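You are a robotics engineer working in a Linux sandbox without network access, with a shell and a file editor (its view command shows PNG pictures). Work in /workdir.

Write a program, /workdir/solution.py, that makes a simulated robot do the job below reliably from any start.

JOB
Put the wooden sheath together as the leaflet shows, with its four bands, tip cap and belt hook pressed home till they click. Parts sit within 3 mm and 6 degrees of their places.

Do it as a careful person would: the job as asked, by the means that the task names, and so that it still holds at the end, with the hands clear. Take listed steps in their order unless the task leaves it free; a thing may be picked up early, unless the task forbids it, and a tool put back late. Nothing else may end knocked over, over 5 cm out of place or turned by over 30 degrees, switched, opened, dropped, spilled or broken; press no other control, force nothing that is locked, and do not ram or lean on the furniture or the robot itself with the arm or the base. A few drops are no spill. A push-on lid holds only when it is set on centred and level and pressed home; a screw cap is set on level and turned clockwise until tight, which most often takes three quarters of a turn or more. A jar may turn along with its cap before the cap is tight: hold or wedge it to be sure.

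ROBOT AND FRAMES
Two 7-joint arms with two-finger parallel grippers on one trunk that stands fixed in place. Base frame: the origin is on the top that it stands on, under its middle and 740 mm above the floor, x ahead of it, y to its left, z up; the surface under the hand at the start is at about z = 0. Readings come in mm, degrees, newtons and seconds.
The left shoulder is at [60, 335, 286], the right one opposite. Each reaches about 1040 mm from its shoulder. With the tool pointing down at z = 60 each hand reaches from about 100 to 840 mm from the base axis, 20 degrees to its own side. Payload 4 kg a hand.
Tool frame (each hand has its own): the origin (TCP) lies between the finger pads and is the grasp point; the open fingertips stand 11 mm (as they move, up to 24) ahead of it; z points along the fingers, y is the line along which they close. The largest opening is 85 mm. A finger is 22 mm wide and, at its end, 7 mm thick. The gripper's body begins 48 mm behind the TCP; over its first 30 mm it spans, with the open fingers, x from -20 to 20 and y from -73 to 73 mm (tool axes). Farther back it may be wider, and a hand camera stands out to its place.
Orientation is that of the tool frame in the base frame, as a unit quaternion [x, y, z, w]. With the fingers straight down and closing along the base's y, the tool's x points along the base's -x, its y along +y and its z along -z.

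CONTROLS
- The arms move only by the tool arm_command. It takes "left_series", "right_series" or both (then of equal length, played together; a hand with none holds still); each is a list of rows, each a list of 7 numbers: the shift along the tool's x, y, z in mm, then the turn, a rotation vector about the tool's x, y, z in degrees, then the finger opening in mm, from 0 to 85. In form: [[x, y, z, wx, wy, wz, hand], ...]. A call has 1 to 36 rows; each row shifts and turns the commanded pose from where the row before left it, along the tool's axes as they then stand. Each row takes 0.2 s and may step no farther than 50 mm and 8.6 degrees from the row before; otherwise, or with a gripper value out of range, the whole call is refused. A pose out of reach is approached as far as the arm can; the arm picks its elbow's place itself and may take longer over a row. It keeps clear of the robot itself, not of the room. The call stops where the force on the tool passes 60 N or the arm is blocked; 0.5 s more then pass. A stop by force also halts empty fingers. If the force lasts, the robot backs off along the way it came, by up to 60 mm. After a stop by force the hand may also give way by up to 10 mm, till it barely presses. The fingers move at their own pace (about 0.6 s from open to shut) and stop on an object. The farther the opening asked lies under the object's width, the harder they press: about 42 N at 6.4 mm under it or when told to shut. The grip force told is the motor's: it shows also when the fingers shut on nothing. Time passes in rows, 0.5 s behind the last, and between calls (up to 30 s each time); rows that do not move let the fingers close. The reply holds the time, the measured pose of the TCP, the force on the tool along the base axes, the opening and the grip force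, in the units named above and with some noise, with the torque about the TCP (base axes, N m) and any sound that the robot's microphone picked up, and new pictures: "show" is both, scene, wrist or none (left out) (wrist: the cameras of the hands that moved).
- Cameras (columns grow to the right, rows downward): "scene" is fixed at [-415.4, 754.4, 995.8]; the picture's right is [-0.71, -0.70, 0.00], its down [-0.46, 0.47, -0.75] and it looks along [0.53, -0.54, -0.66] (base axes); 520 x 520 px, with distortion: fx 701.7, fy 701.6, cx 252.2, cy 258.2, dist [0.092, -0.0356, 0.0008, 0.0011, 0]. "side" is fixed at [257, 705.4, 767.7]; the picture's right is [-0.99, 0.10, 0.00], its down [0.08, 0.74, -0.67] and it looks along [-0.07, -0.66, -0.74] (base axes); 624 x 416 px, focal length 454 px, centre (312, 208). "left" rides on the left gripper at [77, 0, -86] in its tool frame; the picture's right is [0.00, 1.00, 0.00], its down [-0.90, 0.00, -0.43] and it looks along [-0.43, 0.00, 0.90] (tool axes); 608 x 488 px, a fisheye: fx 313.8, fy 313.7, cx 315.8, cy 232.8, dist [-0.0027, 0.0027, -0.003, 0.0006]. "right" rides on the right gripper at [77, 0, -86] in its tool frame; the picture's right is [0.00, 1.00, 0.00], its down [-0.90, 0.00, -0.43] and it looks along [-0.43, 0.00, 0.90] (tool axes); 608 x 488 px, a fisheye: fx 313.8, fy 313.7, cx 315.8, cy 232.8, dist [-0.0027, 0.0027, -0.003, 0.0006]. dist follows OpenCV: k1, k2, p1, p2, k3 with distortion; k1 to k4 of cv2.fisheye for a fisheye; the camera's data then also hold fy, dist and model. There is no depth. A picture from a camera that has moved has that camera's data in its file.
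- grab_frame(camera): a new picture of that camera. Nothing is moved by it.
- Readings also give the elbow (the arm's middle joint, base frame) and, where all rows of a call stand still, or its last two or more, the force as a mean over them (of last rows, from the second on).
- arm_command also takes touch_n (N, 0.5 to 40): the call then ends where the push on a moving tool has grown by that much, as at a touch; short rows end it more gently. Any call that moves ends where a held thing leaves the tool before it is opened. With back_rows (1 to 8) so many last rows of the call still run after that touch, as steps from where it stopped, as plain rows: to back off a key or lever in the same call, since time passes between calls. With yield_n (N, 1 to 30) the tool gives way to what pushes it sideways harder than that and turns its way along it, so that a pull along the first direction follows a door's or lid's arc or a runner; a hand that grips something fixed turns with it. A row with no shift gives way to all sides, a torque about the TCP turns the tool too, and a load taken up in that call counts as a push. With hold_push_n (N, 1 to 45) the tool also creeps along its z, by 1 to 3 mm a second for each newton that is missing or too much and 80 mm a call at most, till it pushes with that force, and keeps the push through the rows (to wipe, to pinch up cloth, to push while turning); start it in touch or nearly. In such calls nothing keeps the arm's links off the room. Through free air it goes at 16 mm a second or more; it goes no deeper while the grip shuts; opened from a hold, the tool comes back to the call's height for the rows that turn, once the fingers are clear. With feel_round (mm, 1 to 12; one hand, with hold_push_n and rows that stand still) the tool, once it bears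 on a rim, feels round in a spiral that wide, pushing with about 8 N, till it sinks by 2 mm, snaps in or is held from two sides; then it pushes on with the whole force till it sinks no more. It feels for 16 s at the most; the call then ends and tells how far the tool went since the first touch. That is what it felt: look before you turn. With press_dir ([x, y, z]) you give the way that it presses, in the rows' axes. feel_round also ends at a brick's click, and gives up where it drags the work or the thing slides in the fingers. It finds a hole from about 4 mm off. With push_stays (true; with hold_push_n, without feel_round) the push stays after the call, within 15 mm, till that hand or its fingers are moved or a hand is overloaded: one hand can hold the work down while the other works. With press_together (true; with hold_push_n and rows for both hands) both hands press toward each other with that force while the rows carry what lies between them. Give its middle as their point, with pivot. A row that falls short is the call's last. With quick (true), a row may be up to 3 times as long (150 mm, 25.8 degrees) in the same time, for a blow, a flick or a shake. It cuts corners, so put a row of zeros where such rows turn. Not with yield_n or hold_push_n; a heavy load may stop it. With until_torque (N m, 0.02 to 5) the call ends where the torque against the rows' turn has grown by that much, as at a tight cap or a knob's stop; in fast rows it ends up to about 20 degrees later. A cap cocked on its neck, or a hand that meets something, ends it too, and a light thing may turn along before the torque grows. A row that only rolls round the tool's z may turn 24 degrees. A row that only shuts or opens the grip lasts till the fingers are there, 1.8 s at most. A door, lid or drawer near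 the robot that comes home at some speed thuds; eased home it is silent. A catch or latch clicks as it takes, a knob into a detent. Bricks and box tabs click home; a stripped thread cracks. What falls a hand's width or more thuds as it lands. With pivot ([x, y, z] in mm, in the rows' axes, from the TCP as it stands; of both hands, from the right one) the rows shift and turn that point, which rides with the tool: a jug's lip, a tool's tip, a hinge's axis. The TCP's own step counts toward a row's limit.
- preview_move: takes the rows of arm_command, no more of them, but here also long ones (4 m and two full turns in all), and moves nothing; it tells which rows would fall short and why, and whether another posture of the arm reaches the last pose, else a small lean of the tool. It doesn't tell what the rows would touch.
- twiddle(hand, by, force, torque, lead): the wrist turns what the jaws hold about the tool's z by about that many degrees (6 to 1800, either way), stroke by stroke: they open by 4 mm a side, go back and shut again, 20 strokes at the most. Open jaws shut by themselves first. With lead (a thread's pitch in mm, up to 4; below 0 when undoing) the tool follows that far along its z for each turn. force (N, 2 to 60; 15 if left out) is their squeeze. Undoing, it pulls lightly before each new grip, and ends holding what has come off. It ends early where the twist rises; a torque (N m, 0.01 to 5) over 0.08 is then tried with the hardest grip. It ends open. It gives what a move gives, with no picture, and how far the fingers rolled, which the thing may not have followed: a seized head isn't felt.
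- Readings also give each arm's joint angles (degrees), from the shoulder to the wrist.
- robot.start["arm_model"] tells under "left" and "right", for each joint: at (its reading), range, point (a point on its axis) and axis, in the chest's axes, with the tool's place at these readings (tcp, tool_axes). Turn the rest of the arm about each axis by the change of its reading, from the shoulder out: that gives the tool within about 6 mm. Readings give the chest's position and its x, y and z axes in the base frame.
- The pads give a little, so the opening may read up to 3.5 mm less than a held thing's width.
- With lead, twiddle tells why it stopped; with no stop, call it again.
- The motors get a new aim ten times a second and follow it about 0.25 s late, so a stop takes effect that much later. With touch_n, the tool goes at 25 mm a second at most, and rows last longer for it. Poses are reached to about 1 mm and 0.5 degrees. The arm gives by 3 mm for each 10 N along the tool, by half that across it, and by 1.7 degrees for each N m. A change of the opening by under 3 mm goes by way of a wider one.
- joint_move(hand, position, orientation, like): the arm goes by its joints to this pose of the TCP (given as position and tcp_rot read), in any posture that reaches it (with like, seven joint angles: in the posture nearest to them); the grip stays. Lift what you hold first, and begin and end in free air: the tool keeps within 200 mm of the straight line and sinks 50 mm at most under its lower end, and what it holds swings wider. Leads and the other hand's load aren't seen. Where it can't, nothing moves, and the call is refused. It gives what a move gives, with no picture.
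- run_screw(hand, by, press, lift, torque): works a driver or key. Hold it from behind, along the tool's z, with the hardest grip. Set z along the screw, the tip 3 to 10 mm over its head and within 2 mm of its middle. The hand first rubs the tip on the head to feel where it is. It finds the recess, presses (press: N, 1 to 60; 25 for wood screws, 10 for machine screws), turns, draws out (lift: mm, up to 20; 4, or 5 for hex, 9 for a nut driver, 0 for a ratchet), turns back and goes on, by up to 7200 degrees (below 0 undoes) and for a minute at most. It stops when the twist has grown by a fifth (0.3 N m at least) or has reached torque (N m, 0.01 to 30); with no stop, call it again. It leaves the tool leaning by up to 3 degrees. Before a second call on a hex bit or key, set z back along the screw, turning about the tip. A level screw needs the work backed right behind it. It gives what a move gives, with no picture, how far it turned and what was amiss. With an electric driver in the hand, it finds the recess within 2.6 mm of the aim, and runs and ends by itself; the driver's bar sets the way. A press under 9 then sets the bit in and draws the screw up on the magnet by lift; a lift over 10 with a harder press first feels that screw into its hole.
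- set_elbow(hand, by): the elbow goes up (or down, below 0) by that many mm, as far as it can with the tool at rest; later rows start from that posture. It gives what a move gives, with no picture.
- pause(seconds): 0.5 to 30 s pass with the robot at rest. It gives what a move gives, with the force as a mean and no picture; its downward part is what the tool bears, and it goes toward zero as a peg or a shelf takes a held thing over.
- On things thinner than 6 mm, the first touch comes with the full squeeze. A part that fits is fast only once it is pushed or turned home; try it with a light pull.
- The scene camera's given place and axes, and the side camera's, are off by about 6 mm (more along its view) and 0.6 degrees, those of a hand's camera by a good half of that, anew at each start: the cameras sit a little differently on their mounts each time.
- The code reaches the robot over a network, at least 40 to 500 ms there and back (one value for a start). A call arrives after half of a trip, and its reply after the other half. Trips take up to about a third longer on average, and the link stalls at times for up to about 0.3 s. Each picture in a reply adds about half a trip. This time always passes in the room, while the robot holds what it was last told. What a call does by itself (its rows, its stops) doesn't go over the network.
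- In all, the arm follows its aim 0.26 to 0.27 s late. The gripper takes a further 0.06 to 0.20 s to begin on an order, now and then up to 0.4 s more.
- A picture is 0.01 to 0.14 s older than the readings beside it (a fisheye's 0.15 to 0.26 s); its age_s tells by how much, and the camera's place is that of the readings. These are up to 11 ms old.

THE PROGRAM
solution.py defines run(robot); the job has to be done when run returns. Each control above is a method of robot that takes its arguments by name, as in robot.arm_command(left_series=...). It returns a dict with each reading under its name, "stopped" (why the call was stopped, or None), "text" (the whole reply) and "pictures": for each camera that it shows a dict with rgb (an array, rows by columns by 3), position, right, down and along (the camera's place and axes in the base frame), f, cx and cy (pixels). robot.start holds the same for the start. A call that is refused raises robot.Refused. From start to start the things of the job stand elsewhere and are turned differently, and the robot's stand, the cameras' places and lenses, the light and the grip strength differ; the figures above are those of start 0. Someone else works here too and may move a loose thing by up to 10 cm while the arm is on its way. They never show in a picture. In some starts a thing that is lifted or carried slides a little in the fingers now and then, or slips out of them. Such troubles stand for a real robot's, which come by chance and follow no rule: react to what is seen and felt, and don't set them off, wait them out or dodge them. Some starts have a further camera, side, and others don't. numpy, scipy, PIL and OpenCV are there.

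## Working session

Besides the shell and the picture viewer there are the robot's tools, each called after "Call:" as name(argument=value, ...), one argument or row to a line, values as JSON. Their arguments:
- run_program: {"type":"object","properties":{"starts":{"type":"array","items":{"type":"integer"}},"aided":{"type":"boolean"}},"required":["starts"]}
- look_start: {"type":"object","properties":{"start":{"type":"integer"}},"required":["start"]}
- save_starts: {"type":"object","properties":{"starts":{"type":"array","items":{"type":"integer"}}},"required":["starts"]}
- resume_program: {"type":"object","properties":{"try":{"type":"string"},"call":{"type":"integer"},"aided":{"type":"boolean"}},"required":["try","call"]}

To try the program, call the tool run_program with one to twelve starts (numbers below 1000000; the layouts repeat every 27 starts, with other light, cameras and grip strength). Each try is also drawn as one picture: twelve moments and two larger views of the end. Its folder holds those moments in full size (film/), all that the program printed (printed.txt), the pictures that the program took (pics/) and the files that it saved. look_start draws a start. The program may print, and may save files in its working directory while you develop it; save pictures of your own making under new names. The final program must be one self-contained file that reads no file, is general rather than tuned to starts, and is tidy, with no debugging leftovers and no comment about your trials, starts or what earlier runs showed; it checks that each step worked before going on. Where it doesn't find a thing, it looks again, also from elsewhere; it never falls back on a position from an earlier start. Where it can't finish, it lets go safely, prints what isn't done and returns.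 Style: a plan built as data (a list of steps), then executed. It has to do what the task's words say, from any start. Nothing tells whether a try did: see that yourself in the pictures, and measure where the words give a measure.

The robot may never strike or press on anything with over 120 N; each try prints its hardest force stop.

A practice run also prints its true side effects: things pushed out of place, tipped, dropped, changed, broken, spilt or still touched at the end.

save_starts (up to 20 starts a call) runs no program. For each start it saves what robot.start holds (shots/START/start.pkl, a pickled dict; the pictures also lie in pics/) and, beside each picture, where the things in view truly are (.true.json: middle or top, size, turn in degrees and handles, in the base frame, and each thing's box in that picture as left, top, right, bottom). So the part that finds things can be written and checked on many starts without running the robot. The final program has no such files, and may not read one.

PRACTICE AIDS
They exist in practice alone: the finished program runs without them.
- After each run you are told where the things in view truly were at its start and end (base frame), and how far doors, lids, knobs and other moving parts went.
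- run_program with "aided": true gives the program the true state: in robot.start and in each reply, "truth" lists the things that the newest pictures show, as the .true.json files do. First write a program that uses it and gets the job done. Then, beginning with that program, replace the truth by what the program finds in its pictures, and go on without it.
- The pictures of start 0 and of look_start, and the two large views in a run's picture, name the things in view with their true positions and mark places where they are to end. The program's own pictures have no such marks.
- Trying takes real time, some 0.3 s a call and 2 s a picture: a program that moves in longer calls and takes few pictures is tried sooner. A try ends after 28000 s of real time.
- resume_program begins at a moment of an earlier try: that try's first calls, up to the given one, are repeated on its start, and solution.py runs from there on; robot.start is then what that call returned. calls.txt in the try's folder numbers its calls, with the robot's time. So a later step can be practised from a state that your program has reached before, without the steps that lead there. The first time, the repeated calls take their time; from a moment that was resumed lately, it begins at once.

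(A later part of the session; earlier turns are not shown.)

```bash
cd /workdir && cat src/30_views.py src/40_finding.py
```

```text
# ---------------------------------------------------------------- pictures

def values_at(image, pixels):
    return cv2.remap(image, pixels.astype(np.float32), None, cv2.INTER_LINEAR, borderMode=cv2.BORDER_REPLICATE)


def ramp(value, zero, one):
    return np.clip((value - zero) / (one - zero), 0, 1)


def grown(image, by):
    return cv2.dilate(image, np.ones((2 * by + 1,) * 2, np.uint8))


def closed(image, by):
    """An image with its dark gaps filled."""
    return cv2.morphologyEx(image, cv2.MORPH_CLOSE, np.ones((2 * by + 1,) * 2, np.uint8))


def glint(red, yellow, light):
    """The white highlights on brass."""
    return ramp(red, -0.04, -0.16) * ramp(light, 0.05, 0.25) * grown(ramp(yellow, 0.25, 0.4), 12)


# From a picture's tones: how surely a pixel has a colour, and an image that falls by about 1 where that colour ends.
SHARES = {
    "paper": lambda red, yellow, light: closed(ramp(red, -0.05, -0.11) * ramp(light, -0.1, 0.15) * ramp(yellow, 0.03, 0), 12),
    "wood": lambda red, yellow, light: ramp(yellow + 0.3 * light, 0.08, 0.17) * ramp(yellow, 0.42, 0.3),
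    "brass": lambda red, yellow, light: np.minimum(ramp(yellow, 0.2, 0.38) + glint(red, yellow, light), 1),
    "dark": lambda red, yellow, light: ramp(red - 0.1 * light, 0.11, 0.23) * ramp(yellow, 0.36, 0.26) * ramp(light, 0.1, -0.1),
    "pit": lambda red, yellow, light: ramp(closed(light, 8) - light, 0.15, 0.5),
}
SHADES = {
    "paper": lambda red, yellow, light: light - 3 * red,
    "wood": lambda red, yellow, light: 0.8 * np.exp(light) + 2 * np.minimum(yellow, 0.15),
    "brass": lambda red, yellow, light: np.minimum(np.maximum(1.8 * yellow, 0) + 0.9 * glint(red, yellow, light), 1),
    "dark": lambda red, yellow, light: 1.5 * np.minimum(red, 0.3) - np.exp(light),
}


class View:
    """A picture and the camera that took it."""

    def __init__(self, picture, hand=None):
        self.rgb, self.hand, self.images = picture["rgb"], hand, {}
        self.focal = np.array([picture["f"], picture.get("fy", picture["f"])])
        self.centre = np.array([picture["cx"], picture["cy"]])
        self.fisheye = picture.get("model") == "fisheye"
        self.bends = np.array(picture.get("dist", [0.0]))[:4 if self.fisheye else 2]
        u, _, vt = np.linalg.svd(np.stack([picture["right"], picture["down"], picture["along"]], 1))
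        self.told = shift(*picture["position"])
        self.told[:3, :3] = u @ vt
        if hand:
            self.tool, self.opening = hand.tool, hand.width

    @property
    def pose(self):
        return self.tool @ self.hand.mount if self.hand else self.told

    @property
    def eye(self):
        return self.pose[:3, 3]

    def stretch(self, t):
        return 1 + t * t * np.polyval(self.bends[::-1], t * t)

    def pixels(self, points):
        pose = self.pose
        local = (points - pose[:3, 3]) @ pose[:3, :3]
        off = np.maximum(norm(local[..., :2]), 1e-9)
        t = np.arctan2(off, local[..., 2])
        t = np.minimum(t, 1.6) if self.fisheye else np.tan(np.minimum(t, 0.9))
        return local[..., :2] * (t * self.stretch(t) / off)[..., None] * self.focal + self.centre

    def rays(self, pixels):
        flat = (pixels - self.centre) / self.focal
        t = size = np.maximum(norm(flat), 1e-9)
        for _ in range(4):
            t = size / self.stretch(t)
        t = t if self.fisheye else np.arctan(t)
        return np.concatenate([flat * (np.sin(t) / size)[..., None], np.cos(t)[..., None]], -1) @ self.pose[:3, :3].T

    def on_plane(self, pixels, z):
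        rays = self.rays(pixels)
        return self.eye + rays * ((z - self.eye[2]) / np.minimum(rays[..., 2], -1e-3))[..., None]

    def shows(self, points):
        """Whether points are in the picture and not behind the hand's own fingers."""
        pixels = self.pixels(points)
        seen = ((pixels > 3) & (pixels < np.array(self.rgb.shape[1::-1]) - 4)).all(-1)
        if self.hand:
            seen &= norm((pixels - self.centre) / self.focal) < 0.97
            to_tool = inverse(self.tool)
            boxes = np.array(finger_boxes(self.opening) + body_boxes(self.opening)[:1])
            eye, ends = placed(to_tool, self.eye), placed(to_tool, points[seen])
            cuts = (boxes - eye) / (ends - eye + 1e-9)[:, None, None]
            enter, leave = cuts.min(2).max(-1), cuts.max(2).min(-1)
            seen[seen] = ~((enter < leave) & (enter > 0) & (enter < 0.995)).any(1)
        return seen

    def sample(self, image, points):
        """The values of an image of this view at a table of points."""
        return values_at(image, self.pixels(points))

    def tones(self):
        """How much redder, yellower and brighter than the table each pixel is, as logarithms."""
        red, green, blue = np.log(cv2.GaussianBlur(self.rgb.astype(np.float32), (0, 0), 0.7) + 8).transpose(2, 0, 1)
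        tones = np.dstack([red - green, green - blue, green])
        spots = table_grid(self.eye if self.hand else (300, 0), 400, 16)
        found = self.sample(tones, spots)[self.shows(spots)]
        warm = found[(found[:, 0] > np.percentile(found[:, 0], 80) - 0.08) & (found[:, 2] > 3.8)]
        return (tones - np.median(warm, 0)).transpose(2, 0, 1)

    def share(self, colour):
        if ("share", colour) not in self.images:
            self.images["share", colour] = SHARES[colour](*self.tones).astype(np.float32)
        return self.images["share", colour]

    def shade(self, colour):
        if ("shade", colour) not in self.images:
            self.images["shade", colour] = SHADES[colour](*self.tones).astype(np.float32)
        return self.images["shade", colour]

    def cover(self, things):
        """A mask of the pixels that some things take up."""
        mask = np.zeros(self.rgb.shape[:2], np.uint8)
        for thing in things:
            for rim in thing.shape.rims:
                cv2.fillConvexPoly(mask, cv2.convexHull((8 * self.pixels(placed(thing.pose, rim))).round().astype(np.int32)), 1, shift=3)
        return mask

    def trust(self, points):
        """More for what is near and below the camera."""
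        return (300 / norm(points - self.eye)) ** 2 * np.maximum(unit(self.eye - points)[..., 2], 0.3)


def table_grid(middle, half, cell, z=0.0):
    steps = np.arange(-half, half + cell / 2, cell)
    return np.stack(np.meshgrid(middle[0] + steps, middle[1] + steps, [z], indexing="ij"), -1)[:, :, 0]


def match_grain(views, middle, reach):
    """Pairs of pixels that show the same spot of the table's grain, each with a weight for either direction."""
    cell, half = 0.75, 22
    grid, maps, pairs = table_grid(middle, 190, cell), [], []
    for view in views:
        grain = view.sample(cv2.GaussianBlur(np.log(view.rgb.sum(2, dtype=np.float32) + 10), (0, 0), 0.7), grid)
        coarse = grid[::4, ::4]
        usable = view.shows(coarse) & (norm(coarse - view.eye) ** 2 / view.eye[2] < 450)
        usable = cv2.erode(usable.astype(np.uint8), np.ones((13, 13), np.uint8))
        maps.append((grain - cv2.GaussianBlur(grain, (0, 0), 5), usable))
    spots = range(half + reach, len(grid) - half - reach, 28)
    for (i, j), x, y in itertools.product(itertools.combinations(range(len(views)), 2), spots, spots):
        patch = maps[i][0][x - half:x + half + 1, y - half:y + half + 1]
        if not (maps[i][1][x // 4, y // 4] and maps[j][1][x // 4, y // 4]) or patch.std() > 0.05:
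            continue
        wide = half + reach
        fit = cv2.matchTemplate(maps[j][0][x - wide:x + wide + 1, y - wide:y + wide + 1], patch, cv2.TM_CCOEFF_NORMED)
        a, b = np.unravel_index(fit.argmax(), fit.shape)
        if fit[a, b] < 0.55 or min(a, b) == 0 or max(a, b) == 2 * reach:
            continue
        q = fit[a - 1:a + 2, b - 1:b + 2]
        cross = (q[2, 2] + q[0, 0] - q[0, 2] - q[2, 0]) / 4
        peak = -np.array([[q[2, 1] + q[0, 1] - 2 * q[1, 1], cross], [cross, q[1, 2] + q[1, 0] - 2 * q[1, 1]]])
        sharpness, axes = np.linalg.eigh(peak)
        if sharpness[0] > 0.002:
            off = np.array([a, b]) - reach + np.linalg.solve(peak, [q[2, 1] - q[0, 1], q[1, 2] - q[1, 0]]) / 2
            pairs.append((i, j, grid[x, y], grid[x, y] + np.r_[off * cell, 0], (axes * np.sqrt(10 * sharpness)).T))
    return pairs


def calibrate(hand, views, middle):
    """Find how a hand's camera sits from views of one spot of the table; gives the number of good matches."""
    good = 0
    for reach in (15, 6):
        pairs = match_grain(views, middle, reach)
        if len(pairs) < 20:
            break
        first, second, *spots, weights = map(np.array, zip(*pairs))
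        which, spots, mount = np.r_[first, second], np.vstack(spots), hand.mount
        pixels = [view.pixels(spots[which == k]) for k, view in enumerate(views)]

        def misfit(trial):
            hand.mount = mount @ from_six(trial)
            for k, view in enumerate(views):
                spots[which == k] = view.on_plane(pixels[k], 0.0)
            apart = np.einsum("nij,nj->ni", weights, spots[:len(pairs), :2] - spots[len(pairs):, :2])
            return np.r_[apart.ravel(), trial * (0.03, 0.03, 0.03, 0.2, 0.2, 0.2)]

        errors = misfit(least_squares(misfit, np.zeros(6), loss="cauchy", f_scale=0.2, x_scale=[1, 1, 1, 0.3, 0.3, 0.3]).x)
        good = int((norm(errors[:-6].reshape(-1, 2)) < 0.3).sum())
    return good
# ---------------------------------------------------------------- finding shapes in pictures

TABLE_MIDDLE = (450, 0)
FLAT = (30, 30, 0.01, 0.001, 0.001, 15)     # how far a thing that lies on something may be from a guess


def find_edges(view, colour, points, out, reach):
    """Near each point, the pixel where the colour ends; with the way across the edge and the edge's strength."""
    pixels = view.pixels(points)
    along = unit(view.pixels(points + 0.1 * np.cross(out, unit(points - view.eye))) - pixels)
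    across = along[:, ::-1] * (1, -1)
    across *= np.sign(dot(across, view.pixels(points + 0.1 * out) - pixels))[:, None]
    steps = np.arange(-reach - 1, reach + 1.1, 0.5)
    lines = pixels[:, None] + across[:, None] * steps[:, None]
    profiles = sum(values_at(view.shade(colour), lines + k * along[:, None]) for k in (-1, 0, 1)) / 3
    drops, steps = profiles[:, :-4] - profiles[:, 4:], steps[2:-2]
    peak = np.clip((drops * np.exp(-0.5 * (steps / reach) ** 2)).argmax(1), 1, len(steps) - 2)
    before, top, after = (drops[np.arange(len(peak)), peak + k] for k in (-1, 0, 1))
    at = steps[peak] + np.clip(0.25 * (before - after) / np.minimum(before - 2 * top + after, -1e-6), -0.5, 0.5)
    return pixels + across * at[:, None], across, np.maximum(top, 0)


def visible_outline(view, shape, pose, others=()):
    """The part of a shape's outline that a view shows free of the others, in the shape's frame."""
    points, out = shape.face.outline(placed(inverse(pose), view.eye))
    seen = view.shows(placed(pose, points))
    for other in others:
        into = inverse(other.pose)
        far = np.inf if other.shape.colour == shape.colour else 1.0
        seen &= ~other.shape.crossed(placed(into, view.eye), placed(into @ pose, points + 0.5 * out), far)
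    return points[seen], out[seen]


def fit(shape, pose, views, freedom=FLAT, reaches=(8, 5, 3, 2), others=(), axes=np.eye(4)):
    """Lay a shape's outline on the edges in some views. Gives the pose and the share of the outline that is on an edge.

    The freedom tells how far the pose may change along and about the given axes.
    """
    frame = shift(*placed(pose, shape.middle))
    frame[:3, :3] = axes[:3, :3]
    local, six, stiffness = inverse(frame) @ pose, np.zeros(6), 1 / np.square(freedom)
    for reach in reaches:
        pose, found = frame @ from_six(six) @ local, []
        for view in views:
            points, out = visible_outline(view, shape, pose, others)
            if len(points):
                found.append((view, points, *find_edges(view, shape.colour, placed(pose, points), out @ pose[:3, :3].T, reach)))
        if not found:
            return pose, 0.0

        def misfit(trial):
            moved = frame @ from_six(trial) @ local
            return np.concatenate([dot(view.pixels(placed(moved, points)) - edge, across) for view, points, edge, across, _ in found])

        strength = ramp(np.concatenate([entry[-1] for entry in found]), 0.03, 0.25)
        for _ in range(3):
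            errors = misfit(six)
            slopes = np.array([(misfit(six + step) - errors) * 1e3 for step in np.eye(6) * 1e-3])
            weighted = slopes * strength / (1 + (errors / (0.2 * reach)) ** 2)
            six = six - np.linalg.solve(weighted @ slopes.T + np.diag(stiffness), weighted @ errors + stiffness * six)
    return frame @ from_six(six) @ local, float(np.mean(strength * ramp(np.abs(misfit(six)), 1.5, 0.5)))


def search(views, colour, inside, outside, yaws, cell, others=(), count=1, unseen=0.5):
    """Poses on the table at which the inside points have a colour that the outside points lack.

    Gives so many for each yaw, with their scores, the best first. What no view shows has the share unseen of the colour.
    """
    points = np.vstack([inside, outside])
    signs = np.r_[np.full(len(inside), 1 / len(inside)), np.full(len(outside), -1 / len(outside))]
    maps, found, covers = {}, [], [grown(view.cover(others), 2) for view in views]
    for z in np.unique(points[:, 2]):
        grid, votes, weights = table_grid(TABLE_MIDDLE, 660, cell, z), 0, 0.1
        for view, cover in zip(views, covers):
            pixels = view.pixels(grid)
            weight = cv2.resize(view.shows(grid[1::3, 1::3]) * view.trust(grid[1::3, 1::3]), grid.shape[:2]) * (1 - values_at(cover, pixels))
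            votes, weights = votes + weight * (values_at(view.share(colour), pixels) - unseen), weights + weight
        maps[z] = (votes / weights).astype(np.float32)
    radius = int(norm(points[:, :2]).max() / cell) + 1
    for yaw in yaws:
        cells, score = (placed(turn(z=yaw), points)[:, :2] / cell).round().astype(int) + radius, 0
        for z, votes in maps.items():
            kernel = np.zeros((2 * radius + 1,) * 2, np.float32)
            np.add.at(kernel, tuple(cells[points[:, 2] == z].T), signs[points[:, 2] == z])
            score = score + cv2.filter2D(votes, -1, kernel, borderType=cv2.BORDER_CONSTANT)
        for _ in range(count):
            _, best, _, spot = cv2.minMaxLoc(score)
            found.append((best, shift(*grid[spot[::-1]][:2]) @ turn(z=yaw)))
            cv2.circle(score, spot, radius, -1, -1)
    return sorted(found, key=lambda entry: -entry[0])


def find_spots(views, colour, z, radius, others):
    """Places where a patch of a colour, of about this radius and at this height, may be; the clearest first."""
    inside = prism(np.vstack([circle(0.75 * radius, 12), circle(0.35 * radius, 6)]), z, z)
    found = search(views, colour, inside, prism(circle(2 * radius + 4, 16), z, z), [0], min(radius / 2, 4), others, 30, 0.0)
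    return [placed(pose, (0, 0, z)) for score, pose in found if score > 0.12 and pose[0, 3] > -45 and abs(pose[1, 3]) < 615]


def find_leaflet(views):
    """The pose of the leaflet, which faces the middle of the table; None if it is not made out."""
    def face(xs, rises):
        return np.array([(x, 141 * rise - 96, max(265 * rise, 0)) for x in xs for rise in rises])

    across, rises = np.linspace(-200, 200, 21), (0.03, 0.2, 0.4, 0.6, 0.8, 0.97)
    outside = np.vstack([face((-250, -228, 228, 250), rises), face(across[::2], (-0.1, 1.08))])
    found = search(views, "paper", face(across, rises), outside, np.arange(-180, 180, 6), 10)
    facing = [pose for _, pose in found if placed(inverse(pose), (300, 0, 0))[1] < 0]
    fits = [fit(LEAFLET, pose, views, reaches=(20, 12, 8, 5)) for pose in facing[:4]]
    pose, support = max(fits, key=lambda entry: entry[1], default=(None, 0))
    return pose if support > 0.15 else None


def find_half(views, others, z):
    """The pose of the likeliest half of the sheath, about z high, apart from the others; or None."""
    xs = np.arange(5.0, 335, 10)
    widths = np.interp(xs, (0, 335), (29.5, 15))
    inside = np.array([(x, side * w, z) for x, w in zip(xs, widths - 5) for side in (-1, 0, 1)])
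    outside = np.array([(x, side * w, z) for x, w in zip(xs[2:], widths[2:] + 7) for side in (-1, 1)]
                       + [(x, y, z) for x in (-16, -9, 343, 350) for y in (-12, -4, 4, 12)])
    score, pose = search(views, "wood", inside, outside, np.arange(-180, 180, 4), 4, others)[0]
    return pose if score > 0.4 else None


def pits_seen(view, shape, pose):
    """How dark a view is where a shape has its holes."""
    middles = placed(pose, [rim.mean(0) for rim in shape.face.pits])
    return float(view.sample(view.share("pit"), middles[None]).mean())


def find_plate(views, others):
    """The pose of the plate, which has the table's colour and is known by its holes; None if it is not made out."""
    holes = np.array([rim.mean(0) for rim in PLATE.pits] + [(42, -7, 16), (42, 7, 16)]).round(1)
    around = (holes[:5, None] + np.c_[circle(15, 6), np.zeros(6)]).reshape(-1, 3)
    score, pose = search(views, "pit", holes, around, np.arange(-180, 180, 3), 2.5, others)[0]
    return fit(PLATE, pose, views, reaches=(4, 3, 2), others=others)[0] if score > 0.25 else None


def stencil(view, shape, pose):
    """Weights that are positive on a shape's image and negative on a seam round it, and their corner in the picture."""
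    body = view.cover([Thing(shape, pose)])
    wider = grown(body, 4)
    x, y, width, height = cv2.boundingRect(wider)
    body, seam = (mask[y:y + height, x:x + width].astype(np.float32) for mask in (body, wider - body))
    return body / max(body.sum(), 1) - seam / max(seam.sum(), 1), x, y


def likeness(view, shape, pose, reach=0):
    """How well a shape at a pose matches the colours in a view; within reach pixels, the pose is moved to the best match."""
    weights, x, y = stencil(view, shape, pose)
    if not weights.size:
        return 0.0, pose
    share = np.pad(view.share(shape.colour), reach)[y:y + weights.shape[0] + 2 * reach, x:x + weights.shape[1] + 2 * reach]
    _, score, _, spot = cv2.minMaxLoc(cv2.matchTemplate(share, weights, cv2.TM_CCORR))
    middle = placed(pose, shape.middle)
    return score, shift(*view.on_plane(view.pixels(middle) + spot - reach, middle[2]) - middle) @ pose


def recognise(views, shape, near, floor, others, radius=15.0):
    """How a shape best lies near a point, going by the first view and checked in the rest: a score and the pose."""
    view, guesses = views[0], []
    reach = int(radius * view.focal[0] / norm(near - view.eye))
    for rest in shape.rests:
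        spot = view.on_plane(view.pixels(near), floor + placed(rest, shape.middle)[2])
        poses = [shift(*spot[:2], floor) @ turn(z=yaw) @ rest for yaw in range(0, 360 if len(shape.twins) < 4 else 180, 15)]
        guesses += sorted((likeness(view, shape, pose, reach) for pose in poses), key=lambda entry: -entry[0])[:2]
    best, results = max(score for score, _ in guesses), []
    for score, pose in guesses:
        if score > best - 0.2:
            pose, support = fit(shape, pose, [view], reaches=(5, 3, 2), others=others)
            seeing = [v for v in views if v.shows(placed(pose, shape.middle[None]))[0]] or [view]
            match = np.average([likeness(v, shape, pose, 1)[0] for v in seeing], weights=[v.trust(near) ** 0.5 for v in seeing])
            results.append(((match + support) / 2, pose))
    return max(results, key=lambda entry: entry[0])
```

```bash
cd /workdir && cat src/65_survey.py src/70_handling.py
```

```text
# ---------------------------------------------------------------- looking the table over

SURE = 0.53         # the least score at which a thing counts as recognised


def find_room(bench):
    """Find the leaflet, and with it the wall, before any wide move; if need be the hands rise and look round."""
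    hands = {hand.name: hand for hand in bench.hands}
    views = [View(picture, hands.get(name)) for name, picture in bench.rig.robot.start["pictures"].items()]
    rolls = {hand: min(-50, 50, key=lambda roll: abs(posture(hand.side, hand.tool @ turn(z=roll))[2])) for hand in bench.hands}
    for _ in range(5):
        pose = find_leaflet(views)
        if pose is not None:
            return bench.note_leaflet(pose)
        for hand in bench.hands:
            hand.rise(max(330 - hand.tool[2, 3], 0))
            hand.move(hand.tool @ turn(z=rolls[hand]), still=1)
            views.append(hand.picture())
    raise Trouble("the leaflet is not in sight")


def sweep(bench, spots, distance=380.0):
    views = [bench.look(np.array([x, y, 0.0]), distance) for x, y in spots]
    return [view for view in views if view]


def table_spots(bench):
    """Points to look at so that the whole table is seen, in a zigzag along the wall."""
    normal = bench.wall[0]
    if abs(normal[0]) > 0.5:
        return np.array([(x, y) for k, y in enumerate((400, 130, -130, -400)) for x in (380, 130)[::(-1) ** k]])
    return np.array([(x, normal[1] * y) for k, x in enumerate((130, 380, 630, 880)) for y in (60, -190)[::(-1) ** k]])


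def calibrate_camera(bench, hand):
    normal = bench.wall[0]
    middle = np.array([330.0, -30 * hand.side, 0]) if abs(normal[0]) > 0.5 else np.array([420.0, -100 * normal[1], 0])
    for spot in (middle, middle + (-70, 120 * hand.side, 0)):
        toward = np.degrees(np.arctan2(*(shoulder_of(hand.side) - spot)[1::-1]))
        stances = [(-110, -15, 230, (0, 70)), (-60, 15, 190, (-60, 0)), (0, -15, 190, (0, -90)),
                   (0, -15, 190, (0, 90)), (60, 15, 230, (60, 0)), (110, -15, 190, (0, -70))]
        views = [bench.look(spot + placed(turn(z=toward), (*aside, 0)), distance, lean, (toward + yaw, False), [hand])
                 for yaw, lean, distance, aside in stances]
        if calibrate(hand, [view for view in views if view], spot) >= 35:
            return


def missing(things):
    return [thing for thing in things if thing.lost]


def find_halves(bench, views):
    halves, wrong = [thing for thing in (bench.body, bench.front) if thing in bench.things], []
    for _ in range(3):
        guess = find_half(views, [bench.leaflet, *bench.known(), *wrong], 13 if bench.body.shape is BACK else 22) if missing(halves) else None
        view = guess is not None and bench.look(placed(guess, BACK.middle), 240, yaw=(heading(guess) + 90, True))
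        if not view:
            return
        rated = []
        for half in halves:
            riders = [Thing(thing.shape, guess @ thing.seat) for thing in bench.things if thing.carrier is half]
            pose, support = fit(half.shape, shift(z=rest_height(bench, half)) @ guess, [view], reaches=(12, 8, 5, 3, 2), others=riders)
            rated.append((support + 0.3 * pits_seen(view, half.shape, pose), support, half, pose))
        _, support, half, pose = max(rated, key=lambda entry: entry[0])
        if support > 0.6:
            half.pose = pose
        else:
            wrong.append(Thing(BACK, guess))


def rest_height(bench, thing):
    """How far the bands on a thing keep it off the table."""
    return 1.8 * any(band.carrier is thing for band in bench.brass)


def from_the_side(bench, view, score, pose):
    """Which way the hook points shows only from its side."""
    middle = placed(pose, HOOK.middle)
    side = bench.look(middle, 175, 30, (heading(pose) + 90, True))
    return recognise([side, view], HOOK, middle, 0.0, bench.known()) if side else (score, pose)


def visit(bench, views, spots, shapes, floor, count):
    """Look closely at spots till so many showed one of the shapes; for each of those, every shape's score and pose."""
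    found, spots = [], [spot for spot in spots if bench.wall[1] - spot @ bench.wall[0] > 20][:count + 6]
    while spots and len(found) < count:
        nearest = np.argmin([norm(spot - bench.active.tool[:3, 3]) for spot in spots[:count - len(found)]])
        spot = spots.pop(nearest)
        if any(norm(placed(results[0][1], shapes[0].middle) - spot) < 0.5 * np.ptp(shapes[0].points) for results in found):
            continue
        view = bench.look(spot, 175) or bench.look(spot, 260)
        if view:
            results = [recognise([view, *views], shape, spot, floor, bench.known()) for shape in shapes]
            if shapes == [HOOK] and results[0][0] > SURE - 0.15:
                results = [from_the_side(bench, view, *results[0])]
            if max(score for score, _ in results) > SURE:
                found.append(results)
    return found


def find_kind(bench, views, things, z, radius, floor=0.0):
    """Find those of some like-coloured things that are missing."""
    things = missing(things)
    if not things:
        return
    shapes, colour = list(dict.fromkeys(thing.shape for thing in things)), things[0].shape.colour
    masks = [thing for thing in bench.known() if thing.shape.colour == colour or (radius < 5 and not (floor and thing is bench.body))]
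    spots = find_spots(views, colour, floor + z, radius, [bench.leaflet, *masks])
    if floor:
        spots = [spot for spot in spots if BACK.crossed(placed(inverse(bench.body.pose), spot), placed(inverse(bench.body.pose), [spot - UP]))[0]]
    found = visit(bench, views, spots, shapes, floor, len(things))
    if not found:
        return
    results = [[result[shapes.index(thing.shape)] for result in found] for thing in things]
    scores = [[score + 0.3 * (thing.seat is not None and norm(thing.middle - placed(pose, thing.shape.middle)) < 5) for score, pose in row]
              for thing, row in zip(things, results)]
    for i, j in zip(*linear_sum_assignment(scores, maximize=True)):
        if results[i][j][0] > SURE - 0.08:
            things[i].carrier = None
            things[i].pose = results[i][j][1]


def take_stock(bench, views):
    """Find whichever of the missing things these views show."""
    find_halves(bench, views)
    if bench.plate.lost and (pose := find_plate(views, [bench.leaflet, *bench.known()])) is not None:
        bench.plate.pose = pose
    find_kind(bench, views, bench.brass, 14, 15)
    find_kind(bench, views, [bench.hook], 15, 10)
    pegs = [peg for peg in bench.pegs if peg in bench.things]
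    if bench.body.shape is BACK and not bench.body.lost:
        find_kind(bench, views, pegs, 8, 3.5, BACK_HEIGHT)
    find_kind(bench, views, pegs, 7, 3.5)


def survey(bench):
    """The first look at everything."""
    if bench.wall is None:
        find_room(bench)
    views = sweep(bench, table_spots(bench))
    for hand in sorted(bench.hands, key=lambda hand: hand is not bench.active):
        calibrate_camera(bench, hand)
    pose, support = fit(LEAFLET, bench.leaflet.pose, views, reaches=(8, 5, 3))
    if support > 0.3:
        bench.note_leaflet(pose)
    take_stock(bench, views)
    bench.surveyed = True


def locate(bench, *things):
    """Make sure of knowing where things are: look where a missing one last was, then all over from two sets of places."""
    for thing in things:
        rounds = [table_spots(bench), table_spots(bench) + (70, -90)]
        if thing.lost and thing.seat is not None:
            rounds.insert(0, thing.middle[:2] + [(45, 45), (-45, -45)])
        for spots in rounds:
            if thing.lost:
                take_stock(bench, sweep(bench, spots, 330.0 if len(spots) < 3 else 380.0))
        if thing.lost:
            raise Trouble(f"the {thing.shape.name} is nowhere to be seen")


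def look_at_body(bench):
    """A picture of the whole back or sheath from its side."""
    body = bench.body
    locate(bench, body)
    view = bench.look(body.middle, 220, yaw=(heading(body.pose) + 90, True))
    if not view:
        raise Trouble(f"no hand got a view of the {body.shape.name}")
    confirm(bench, body, view)
    return view


def confirm(bench, thing, view):
    """Refine where a thing lies from a close view; if it is not there, it counts as lost."""
    others = [other for other in bench.known() if other is not thing]
    pose, support = fit(thing.shape, thing.pose, [view], others=others)
    if support < 0.5:
        thing.lose()
        raise Trouble(f"the {thing.shape.name} is not where it was")
    thing.pose = pose
# ---------------------------------------------------------------- taking things up and putting them down

@dataclass(eq=False)
class Grasp:
    """A hand with one of a thing's holds, where the thing has a certain pose."""
    hand: Hand
    hold: Hold
    pose: np.ndarray
    opening: float = WIDE_OPEN
    cost: float = 0.0

    @property
    def tool(self):
        return self.pose @ self.hold.pose


def grasp_costs(bench, room, hand, tools, width):
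    """What it costs to have a hand at each tool pose, round something so wide, and how far to open it there."""
    costs, openings = np.full(len(tools), np.inf), np.full(len(tools), width + 16)
    able = np.flatnonzero((tools[:, 2, 2] < -0.48) & (np.abs(tools[:, 2, 1]) < 0.05))
    able = able[room.in_reach(hand.side, tools[able]) & room.in_reach(hand.side, shift(z=HOVER) @ tools[able])]
    effort = strain(hand.side, tools[able]) + 0.3 * (hand is not bench.active)
    for other, tool in bench.setbacks:
        effort += 5 * (other is hand) * (norm(placed(tools[able], circle(60, 3) @ np.eye(2, 3)) - placed(tool, circle(60, 3) @ np.eye(2, 3))).max(-1) < 25)
    for slack, price in ((16, 0.0), (8, 1.0)) if len(able) else ():
        narrow, wide, body = room.hand_gaps(tools[able], width + slack, width)
        cost = np.where((narrow > 0.2) & (body > 2), effort + price + 1.5 * (wide < 0) + ramp(body, 20, 0), np.inf)
        better = cost < costs[able]
        costs[able[better]], openings[able[better]] = cost[better], width + slack
    return costs, openings


def grasp_table(bench, room, shape, poses):
    """The easiest grasp for each hand and hold (the rows) at each of some poses (the columns)."""
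    turned, table = np.array(poses)[:, None] @ np.array(shape.twins), []
    for hand, hold in itertools.product(bench.hands, HOLDS[shape]):
        costs, openings = (values.reshape(turned.shape[:2]) for values in
                           grasp_costs(bench, room, hand, (turned @ hold.pose).reshape(-1, 4, 4), hold.width))
        table.append([Grasp(hand, hold, turned[i, j], openings[i, j], costs[i, j] + hold.cost / 2) for i, j in enumerate(costs.argmin(1))])
    return table


def costs_of(grasps):
    return np.vectorize(lambda grasp: grasp.cost, otypes=[float])(grasps)


def ends_at(bench, thing, goals):
    """For each hand and hold, the easiest grasp with which a thing can be left at one of some poses."""
    return [min(row, key=lambda grasp: grasp.cost) for row in grasp_table(bench, bench.room(thing), thing.shape, goals)]


def stations(room, shape, count=5):
    """Poses on clear parts of the table's middle at which a thing may be put down for a while."""
    grid = table_grid((420, 0), 240, 30).reshape(-1, 3)
    clear = cv2.distanceTransform((room.heights[0] == 0).astype(np.uint8), cv2.DIST_L2, 3)[tuple((grid[:, :2] - room.CORNER).astype(int).T)]
    worth = np.minimum(clear, 70) - 0.08 * norm(grid - (380, 0, 0)) - 1000 * (room.wall_gap(grid) < 150)
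    poses = []
    for _ in range(count):
        spot = grid[worth.argmax()]
        worth -= 500 * (norm(grid - spot) < 110)
        poses += [shift(*spot) @ turn(z=yaw) @ rest for rest in shape.rests for yaw in YAWS[::2]]
    poses = np.array(poses)
    return poses[room.gap(placed(poses, shape.skin)) > -0.5]


def plan_move(bench, thing, ends):
    """The grasp to take a thing with and the one to leave it with: one of its ends, or a station on the way there."""
    room = bench.room(thing)
    takes, puts = [row[0] for row in grasp_table(bench, room, thing.shape, [thing.pose])], list(ends)
    values = costs_of(ends)
    if (costs_of(takes) + values).min() > 7 and len(poses := stations(room, thing.shape)):
        table = grasp_table(bench, room, thing.shape, poses)
        costs = costs_of(table)
        for _ in range(3):
            by_way_of = costs + (costs + values[:, None]).min(0) + 3
            for row in np.flatnonzero(by_way_of.min(1) < values):
                values[row], puts[row] = by_way_of[row].min(), table[row][by_way_of[row].argmin()]
    totals = costs_of(takes) + values
    if np.isinf(totals.min()):
        raise Trouble(f"no way was found to move the {thing.shape.name}")
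    return takes[totals.argmin()], puts[totals.argmin()]


def close_on(bench, hand, thing, hold):
    """Come down on a thing from over it and grip it."""
    tool = thing.pose @ hold.pose
    if hand.move(shift(z=1.5) @ tool, 10, touch_n=5):
        bench.setbacks.append((hand, tool))
        raise Trouble(f"the fingers met something on their way to the {thing.shape.name}")
    hand.settle(tool, 0.7)
    hand.grip(0.0)
    if abs(hand.width - hold.width + 0.5) > 2.5:
        if not mix_up(bench, thing, hand.width - hold.width) and not thing.carrier:
            thing.lose()
        raise Trouble(f"the fingers hold {hand.width:.0f} mm of the {thing.shape.name}, not {hold.width:.0f}")


def mix_up(bench, thing, excess):
    """A band that is a size or two off in the fingers is another of the bands; tells whether the two were swapped."""
    size = BANDS.index(thing.shape) - round(excess / 5) if thing.shape in BANDS else -1
    if not 0 <= size < len(BANDS) or thing.carrier or (other := bench.brass[size]).carrier or other is thing:
        return False
    thing.seat, thing.lost, other.seat, other.lost = other.seat, other.lost, thing.seat, thing.lost
    return True


def take(bench, thing, grasp):
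    """Look at a thing from close over it and grip it; the fingers centre it."""
    hand, thing.pose = grasp.hand, grasp.pose
    hand.opening = grasp.opening
    bench.hover(hand, grasp.tool)
    confirm(bench, thing, hand.picture())
    if norm(thing.middle - placed(grasp.pose, thing.shape.middle)) > 4:
        raise Trouble(f"the {thing.shape.name} has shifted")
    close_on(bench, hand, thing, grasp.hold)
    thing.ride(hand)
    thing.seat = from_six(to_six(thing.seat @ grasp.hold.pose) * (1, 0, 1, 0, 1, 0)) @ inverse(grasp.hold.pose)
    hand.load, hand.gripped, hand.grasp = thing, hand.width, grasp


def lift(hand, by):
    if hand.rise(min(by, 6.0), 3) or hand.rise(by - 6, 12, still=1) or not hand.has_load():
        raise Trouble(f"the {hand.load.shape.name} did not come up")


def look_in_hand(bench, hand, views):
    """Find how a thing sits in the fingers, in which it may have slid or tipped."""
    thing = hand.load
    others = [other for other in bench.known() if other.carrier and other is not thing]
    pose, support = fit(thing.shape, thing.pose, views, (0.5, 0.03, 0.1, 0.03, 1.0, 0.1), others=others, axes=hand.tool)
    if support < 0.4 or not hand.has_load():
        raise Trouble(f"the {thing.shape.name} does not sit in the fingers as it should")
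    thing.pose = pose


def let_go(hand, opening, carrier=None):
    hand.grip(opening)
    thing, hand.load = hand.load, None
    thing.ride(carrier)


def put_down(bench, grasp):
    hand, thing, pose = grasp.hand, grasp.hand.load, grasp.pose.copy()
    if thing is bench.body:
        pose[2, 3] = rest_height(bench, thing)
    tool = pose @ inverse(thing.seat)
    bench.hover(hand, tool)
    if hand.move(shift(z=3) @ tool, 10, touch_n=4):
        raise Trouble(f"the {thing.shape.name} met something on its way down")
    hand.settle(shift(z=2.5) @ tool, 1.0)
    hand.move(shift(z=-1 if thing is bench.body else -0.3) @ tool, 0.7, touch_n=6 if thing.shape.colour == "wood" else 2)
    let_go(hand, grasp.opening)
    thing.pose = pose
    hand.rise(HOVER, 12)


def fetch(bench, thing, ends):
    """Get a thing into a hand, held as one of its ends needs, which is given; on the way it may be put down and taken anew."""
    for _ in range(5):
        first, last = plan_move(bench, thing, ends)
        take(bench, thing, first)
        lift(first.hand, HOVER)
        if last in ends:
            return last
        put_down(bench, last)
    raise Trouble(f"the {thing.shape.name} could not be got into the right hold")
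```

```bash
cd /workdir && cat src/75_joining.py src/80_banding.py
```

```text
# ---------------------------------------------------------------- pegs, front and hook: what goes in from above

PEG_SEATS = [shift(x, y, 12) for x, y in HOLES]
FRONT_SEAT = shift(z=BACK_HEIGHT)
HOOK_SEAT = shift(SLOT_X, 0, BACK_HEIGHT + SLOT_Z)


def sink(bench, hand, seat, depth, force):
    """Lower the held part into its seat on the body; where it lands on a rim, try a little aside, and at last feel round."""
    tool = bench.body.pose @ seat @ inverse(hand.load.seat)

    def is_in():
        if not hand.has_load():
            raise Trouble(f"the {hand.load.shape.name} slipped out of the fingers")
        return hand.tool[2, 3] - tool[2, 3] < 2.5

    if hand.move(shift(z=depth + 4) @ tool, 8, touch_n=4):
        raise Trouble(f"the {hand.load.shape.name} met something over its place")
    for aside in [(0, 0), *circle(1.0, 5)[[0, 2, 4, 1, 3]], (0, 0)]:
        hand.rise(max(tool[2, 3] + depth + 2 - hand.tool[2, 3], 0), 2)
        hand.settle(shift(*aside, depth + 2) @ tool, 0.35)
        hand.rise(-depth - 3, 1.5, touch_n=force / 2)
        if is_in():
            return
    down = [float(value) for value in -hand.tool[2, :3]]
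    bench.rig.play({hand: hand.tool[None]}, still=2, hold_push_n=force, feel_round=4, press_dir=down)
    if not is_in():
        hand.rise(depth + 6, 5)
        raise Trouble(f"the {hand.load.shape.name} did not go in")


def bring_over(bench, thing, seats, aside=0.0):
    """Fetch a part, bring it over the easiest of some seats and look at it and the body from there; gives grasp and seat."""
    locate(bench, bench.body, thing)
    end = fetch(bench, thing, ends_at(bench, thing, [bench.body.pose @ seat for seat in seats]))
    on_body = inverse(bench.body.pose) @ end.pose
    tools = [bench.body.pose @ shift(y=side * aside) @ on_body @ inverse(thing.seat) for side in (1, -1)]
    if not aside or not bench.go(end.hand, shift(z=HOVER) @ tools[1]):
        bench.hover(end.hand, tools[0])
    view = end.hand.picture()
    look_in_hand(bench, end.hand, [view])
    confirm(bench, bench.body, view)
    return end, on_body


def free_holes(bench):
    taken = [peg.seat[:3, 3] for peg in bench.pegs if peg.carrier is bench.body]
    return [seat for seat in PEG_SEATS if all(norm(seat[:3, 3] - place) > 5 for place in taken)]


def set_peg(bench):
    """Put one more peg in; those that stand about on the back come first."""
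    peg = min((peg for peg in bench.pegs if peg.carrier is not bench.body), key=lambda peg: (peg.lost, peg.lost or -peg.middle[2]))
    end, seat = bring_over(bench, peg, free_holes(bench))
    sink(bench, end.hand, seat, 7, 8)
    let_go(end.hand, end.opening, bench.body)
    peg.seat = seat
    end.hand.rise(HOVER, 12)
    view = end.hand.picture()
    confirm(bench, bench.body, view)
    check_pegs(bench, [peg], view)


def check_pegs(bench, pegs, view):
    """Pegs that do not stand deep in their holes count as lost."""
    for peg in pegs:
        deep, high = (likeness(view, PEG, shift(z=z) @ peg.pose, 1)[0] for z in (0, 7))
        if deep < max(high, 0.35):
            peg.lose()
            raise Trouble("a peg does not stand in its hole")


def set_front(bench):
    check_pegs(bench, bench.pegs, look_at_body(bench))
    end, seat = bring_over(bench, bench.front, [FRONT_SEAT], aside=65)
    end.hand.move(shift(z=HOVER) @ bench.body.pose @ seat @ inverse(bench.front.seat), 15)
    sink(bench, end.hand, seat, 9, 8)
    let_go(end.hand, end.opening, bench.body)
    end.hand.rise(HOVER, 12)
    bench.body.shape = SHEATH
    bench.things = [thing for thing in bench.things if thing.carrier is not bench.body]
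    confirm(bench, bench.body, end.hand.picture())


def press_down(bench, hand, force):
    """Press down gently with up to this force and ease off again; tells whether something clicked."""
    heard = len(bench.rig.heard)
    hand.rise(-12, 0.7, touch_n=force)
    hand.rise(max(hand.reading("force")[2], 0) / 3, 0.7)
    return "snap" in bench.rig.heard[heard:]


def set_hook(bench):
    end, seat = bring_over(bench, bench.hook, [HOOK_SEAT])
    hand, heard = end.hand, len(bench.rig.heard)
    sink(bench, hand, seat, 9, 8)
    bench.hook.home = "snap" in bench.rig.heard[heard:] or press_down(bench, hand, 10)
    let_go(hand, end.opening, bench.body)
    bench.hook.seat = seat
    hand.rise(HOVER, 12)


def press_hook(bench):
    """Press on the hook's back with the shut fingers."""
    look_over(bench)
    hook, room = bench.hook, bench.room()
    if hook.carrier is not bench.body:
        return
    tools = np.array([grip_pose(placed(hook.pose, (0, 0, 19)), yaw, lean, 0) for yaw in YAWS for lean in (0, -15, 15)])
    costs = np.array([grasp_costs(bench, room, hand, tools, 0)[0] + 3 * (1 + tools[:, 2, 2]) for hand in bench.hands])
    side, i = np.unravel_index(costs.argmin(), costs.shape)
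    hand = bench.hands[side]
    hand.opening = 0.0
    bench.hover(hand, tools[i])
    confirm(bench, bench.body, hand.picture())
    hand.settle(shift(z=2) @ tools[i], 0.7, 10)
    press_down(bench, hand, 20)
    hook.home = True
    hand.rise(HOVER, 12)
# ---------------------------------------------------------------- bands and cap: one hand holds the sheath, the other slides them on

TIP_X, TIP_Z = 335.0, 9.9
# For each part: where its origin is when it is home (x, z), how far its leading edge is ahead of that, and where the sheath is held.
BRASS_SEATS = {BANDS[0]: (77.5, 14.2, 7.5, 42), BANDS[1]: (142.5, 13.3, 7.5, 106), BANDS[2]: (207.5, 12.4, 7.5, 166),
               BANDS[3]: (267.5, 11.5, 7.5, 166), CAP: (315.0, 10.6, 0.0, 166)}
BALANCED_X = 106        # held nearer to the mouth than this, the sheath tips in the fingers
WAITING_X = 180.0       # where the first band is left while the sheath is taken anew by its mouth
LIFTS = 14.0, 45.0


def holder_hold(x):
    """The hand leans toward the mouth, away from the other one."""
    return Hold(low_corner(x, 1.5, 0, WORK_LEAN, wood_width(x)), wood_width(x))


def stand_costs(bench, room, holder, poses):
    """What it costs to work on the sheath at each of some poses, with this hand holding it and the arms not crossed."""
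    needs = [(holder, holder_hold(x).pose, wood_width(x)) for x in (42, 106, 166)]
    places = [(shape, x, z + 1.5) for shape, (x, z, _, _) in BRASS_SEATS.items()] + [(BANDS[0], TIP_X + 25, TIP_Z + LIFTS[1])]
    needs += [(holder.other, shift(x, 0, z) @ HOLDS[shape][0].pose, HOLDS[shape][0].width) for shape, x, z in places]
    askew = np.abs(wrap(heading(poses) + 90 * holder.side))
    costs = np.where(askew < 50, askew / 100 + np.abs(wrap(heading(poses) - heading(bench.body.pose))) / 150, np.inf)
    for hand, tool, _ in needs:
        able = np.flatnonzero(np.isfinite(costs))
        costs[able[~room.in_reach(hand.side, poses[able] @ tool) | (wrist_of(poses[able] @ tool)[:, 0] < 180)]] = np.inf
    able = np.flatnonzero(np.isfinite(costs))
    costs[able[room.gap(placed(poses[able], thinned(SHEATH.skin, 12))) < -2]] = np.inf
    for hand, tool, width in needs:
        able = np.flatnonzero(np.isfinite(costs))
        costs[able] += grasp_costs(bench, room, hand, poses[able] @ tool, width)[0] / 3
    return costs + norm(placed(poses, SHEATH.middle[None])[:, 0] - bench.body.middle) / 500


def find_holder(bench):
    """The hand that is to hold the sheath; where the two hands cannot work well on it as it lies, it is first carried elsewhere."""
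    body = bench.body
    for _ in range(3):
        locate(bench, body)
        room, holder = bench.room(body), bench.hands[int(heading(body.pose) > 0)]
        here = stand_costs(bench, room, holder, body.pose[None])[0]
        if np.isfinite(here) and bench.stand_chosen:
            return holder
        spots, yaws = table_grid((460, 0), 260, 20).reshape(-1, 3), np.arange(-180, 180, 10)
        poses = np.array([shift(*spot) for spot in spots])[:, None] @ np.array([turn(z=yaw) @ SHEATH.rests[0] for yaw in yaws])
        poses = poses.reshape(-1, 4, 4)
        costs = np.min([stand_costs(bench, room, hand, poses) for hand in bench.hands], 0)
        bench.stand_chosen = True
        if np.isinf(min(here, costs.min())):
            break
        if here > costs.min() + 0.8:
            goals = [poses[i] for i in np.argsort(costs)[:8] if costs[i] < costs.min() + 0.3]
            put_down(bench, fetch(bench, body, ends_at(bench, body, goals)))
    raise Trouble("no place was found where both hands can work on the sheath")


def grasp_at(bench, hand, thing, hold):
    """The grasp of a thing where it lies on the table, be it the sheath or a part on it."""
    costs, openings = grasp_costs(bench, bench.room(bench.body), hand, (thing.pose @ hold.pose)[None], hold.width)
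    return Grasp(hand, hold, thing.pose, openings[0], costs[0])


def place_on_sheath(bench, part):
    return (inverse(bench.body.pose) @ part.pose)[:3, 3]


def slide(bench, worker, x, z, y=0.0, **how):
    """Move the held part to a place on the sheath; tells whether it was stopped."""
    return worker.move(bench.body.pose @ shift(x, y, z) @ inverse(worker.load.seat), **how)


def slide_along(bench, worker, x, z):
    """Slide the held part on toward the mouth; where it catches on an edge, back off and try a little to the side."""
    part = worker.load
    for dy, dz in ((0, 0), (0, 1), (1, 0.5), (-1, 0.5), (0, -1), (0, 2), (2, 0), (-2, 0), (0, -2), (0, 3.5), (0, -3.5)):
        if dy or dz:
            slide(bench, worker, place_on_sheath(bench, part)[0] + 4, z + dz, dy, step=2)
        stopped = slide(bench, worker, x, z + dz, dy, step=5, touch_n=5)
        if not (worker.has_load() and worker.other.has_load()):
            raise Trouble("something slipped out of the fingers")
        if not stopped or place_on_sheath(bench, part)[0] < x + 1:
            return dy, dz
    raise Trouble(f"the {part.shape.name} is stuck on the sheath")


def push_home(bench, worker):
    """Slide the held part to its seat and press it till it clicks, or till it gives no more at its place."""
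    part, rig = worker.load, bench.rig
    x, z, _, _ = BRASS_SEATS[part.shape]
    heard, (dy, dz) = len(rig.heard), slide_along(bench, worker, x + 4, z + 0.3)
    toward_tip = bench.body.pose[:3, 0]
    for _ in range(14):
        worker.move(shift(*-1.2 * toward_tip) @ worker.tool, 0.6, still=2)
        push = worker.reading("mean force") @ toward_tip
        if push > (8 if "snap" in rig.heard[heard:] else 13):
            break
    off = place_on_sheath(bench, part)[0] - x
    worker.move(shift(*max(push - 2, 0) / 2.5 * toward_tip) @ worker.tool, 1, still=1)
    part.home = "snap" in rig.heard[heard:] or (push > 10 and abs(off) < 2)
    if not part.home:
        raise Trouble(f"the {part.shape.name} did not click home")


def on_sheath(bench, part, margin=10.0):
    if part not in bench.brass:
        return False
    x, y, z = place_on_sheath(bench, part)
    return 60 < x < TIP_X - margin and abs(y) < 10 and abs(z - 12) < 10


def lay_down(bench):
    """Lower the sheath gently, together with the part that a hand may hold on it, and let go of both."""
    body, hands = bench.body, [hand for hand in bench.hands if hand.load is bench.body or on_sheath(bench, hand.load)]
    floor = 1.8 if any(hand.load is not body for hand in hands) else rest_height(bench, body)
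    for stop, step in ((floor + 4, 6.0), (floor - 1, 0.7)):
        gripped_at = placed(inverse(body.pose), body.carrier.tool[:3, 3])[0]
        drop = min(stop - placed(body.pose, (gripped_at, 0, 0))[2], -0.01)
        heights = np.linspace(0, drop, int(np.ceil(-drop / step)) + 1)[1:]
        if bench.rig.play({hand: np.array([shift(z=z) @ hand.tool for z in heights]) for hand in hands}, touch_n=7):
            break
    body.ride(None)
    for hand in sorted(hands, key=lambda hand: hand.load is body):
        if (part := hand.load) is body:
            let_go(hand, hand.width + 12)
        else:
            let_go(hand, hand.width + 12, body)
            part.seat = shift(max(part.seat[0, 3], BRASS_SEATS[part.shape][0]), 0, BRASS_SEATS[part.shape][1])
    body.pose = shift(*body.pose[:2, 3], floor) @ turn(z=heading(body.pose))
    for hand in hands:
        hand.rise(HOVER, 12)


def thread(bench, part):
    """Bring a band or the cap over the tip of the lifted sheath, and home if the holding hand leaves room for that."""
    body = bench.body
    locate(bench, part)
    holder = find_holder(bench)
    worker, hold = holder.other, HOLDS[part.shape][0]
    x, z, lead, held_at = BRASS_SEATS[part.shape]
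    ends = [Grasp(hand, each, part.pose, cost=0.0 if (hand, each) == (worker, hold) else np.inf)
            for hand, each in itertools.product(bench.hands, HOLDS[part.shape])]
    fetch(bench, part, ends)
    before_tip = shift(TIP_X + lead + 12, 0, TIP_Z)
    bench.hover(worker, shift(z=LIFTS[1]) @ body.pose @ before_tip @ hold.pose)
    room = bench.room(body)
    low = shift(z=LIFTS[0]) @ body.pose @ before_tip
    clear = room.gap(placed(low, part.shape.skin)) > 3 and min(room.hand_gaps(low @ hold.pose, hold.width, hold.width)) > 3
    take(bench, body, grasp_at(bench, holder, body, holder_hold(max(held_at, BALANCED_X))))
    lift(holder, LIFTS[0] if clear else LIFTS[1])
    if worker.move(body.pose @ before_tip @ inverse(part.seat), 10, still=1, touch_n=5):
        raise Trouble(f"the {part.shape.name} met something before the tip")
    views = [holder.picture(), worker.picture()]
    look_in_hand(bench, holder, views)
    look_in_hand(bench, worker, views[1:])
    worker.settle(body.pose @ shift(TIP_X + lead + 4, 0, TIP_Z) @ inverse(part.seat), step=5)
    slide_along(bench, worker, TIP_X + lead - 6, TIP_Z)
    if lead:
        slide_along(bench, worker, TIP_X + lead - 16, z + 0.3)
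    if held_at < BALANCED_X:
        slide_along(bench, worker, WAITING_X, z + 0.3)
    else:
        push_home(bench, worker)
    lay_down(bench)


def press(bench, part):
    """Take hold of the sheath and of a part that is on it, and press that home."""
    body, holder = bench.body, find_holder(bench)
    worker, hold = holder.other, HOLDS[part.shape][0]
    look_over(bench)
    if part.carrier is not body:
        return
    take(bench, body, grasp_at(bench, holder, body, holder_hold(BRASS_SEATS[part.shape][3])))
    worker.opening = grasp_at(bench, worker, part, hold).opening
    bench.hover(worker, part.pose @ hold.pose)
    close_on(bench, worker, part, hold)
    part.ride(worker)
    worker.load, worker.gripped = part, worker.width
    bench.rig.play({hand: np.array([shift(z=z) @ hand.tool for z in np.arange(1.0, 7.0)]) for hand in bench.hands}, still=1)
    push_home(bench, worker)
    lay_down(bench)


def look_over(bench):
    """Find where along the sheath each brass part is, and whether the hook stands in its slot."""
    body, view, limit = bench.body, look_at_body(bench), TIP_X + 5
    for part in [part for part in bench.brass[::-1] if part.carrier is body]:
        x, z, lead, _ = BRASS_SEATS[part.shape]
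        poses = [body.pose @ shift(at, 0, z) for at in np.arange(x, max(limit, x + 1), 3)]
        match, pose = max((likeness(view, part.shape, pose) for pose in poses), key=lambda entry: entry[0])
        part.pose, _ = fit(part.shape, pose, [view], (5, 0.01, 0.01, 0.001, 0.001, 0.001), (4, 3, 2), [body], body.pose)
        part.home = part.home and part.seat[0, 3] < x + 2.5
        if match < 0.25:
            part.lose()
        else:
            limit = part.seat[0, 3] - lead - 7.5
    if bench.hook.carrier is body:
        right, high = (likeness(view, HOOK, shift(z=z) @ bench.hook.pose, 1)[0] for z in (0, 8))
        if right < max(high, 0.3):
            bench.hook.lose()
```

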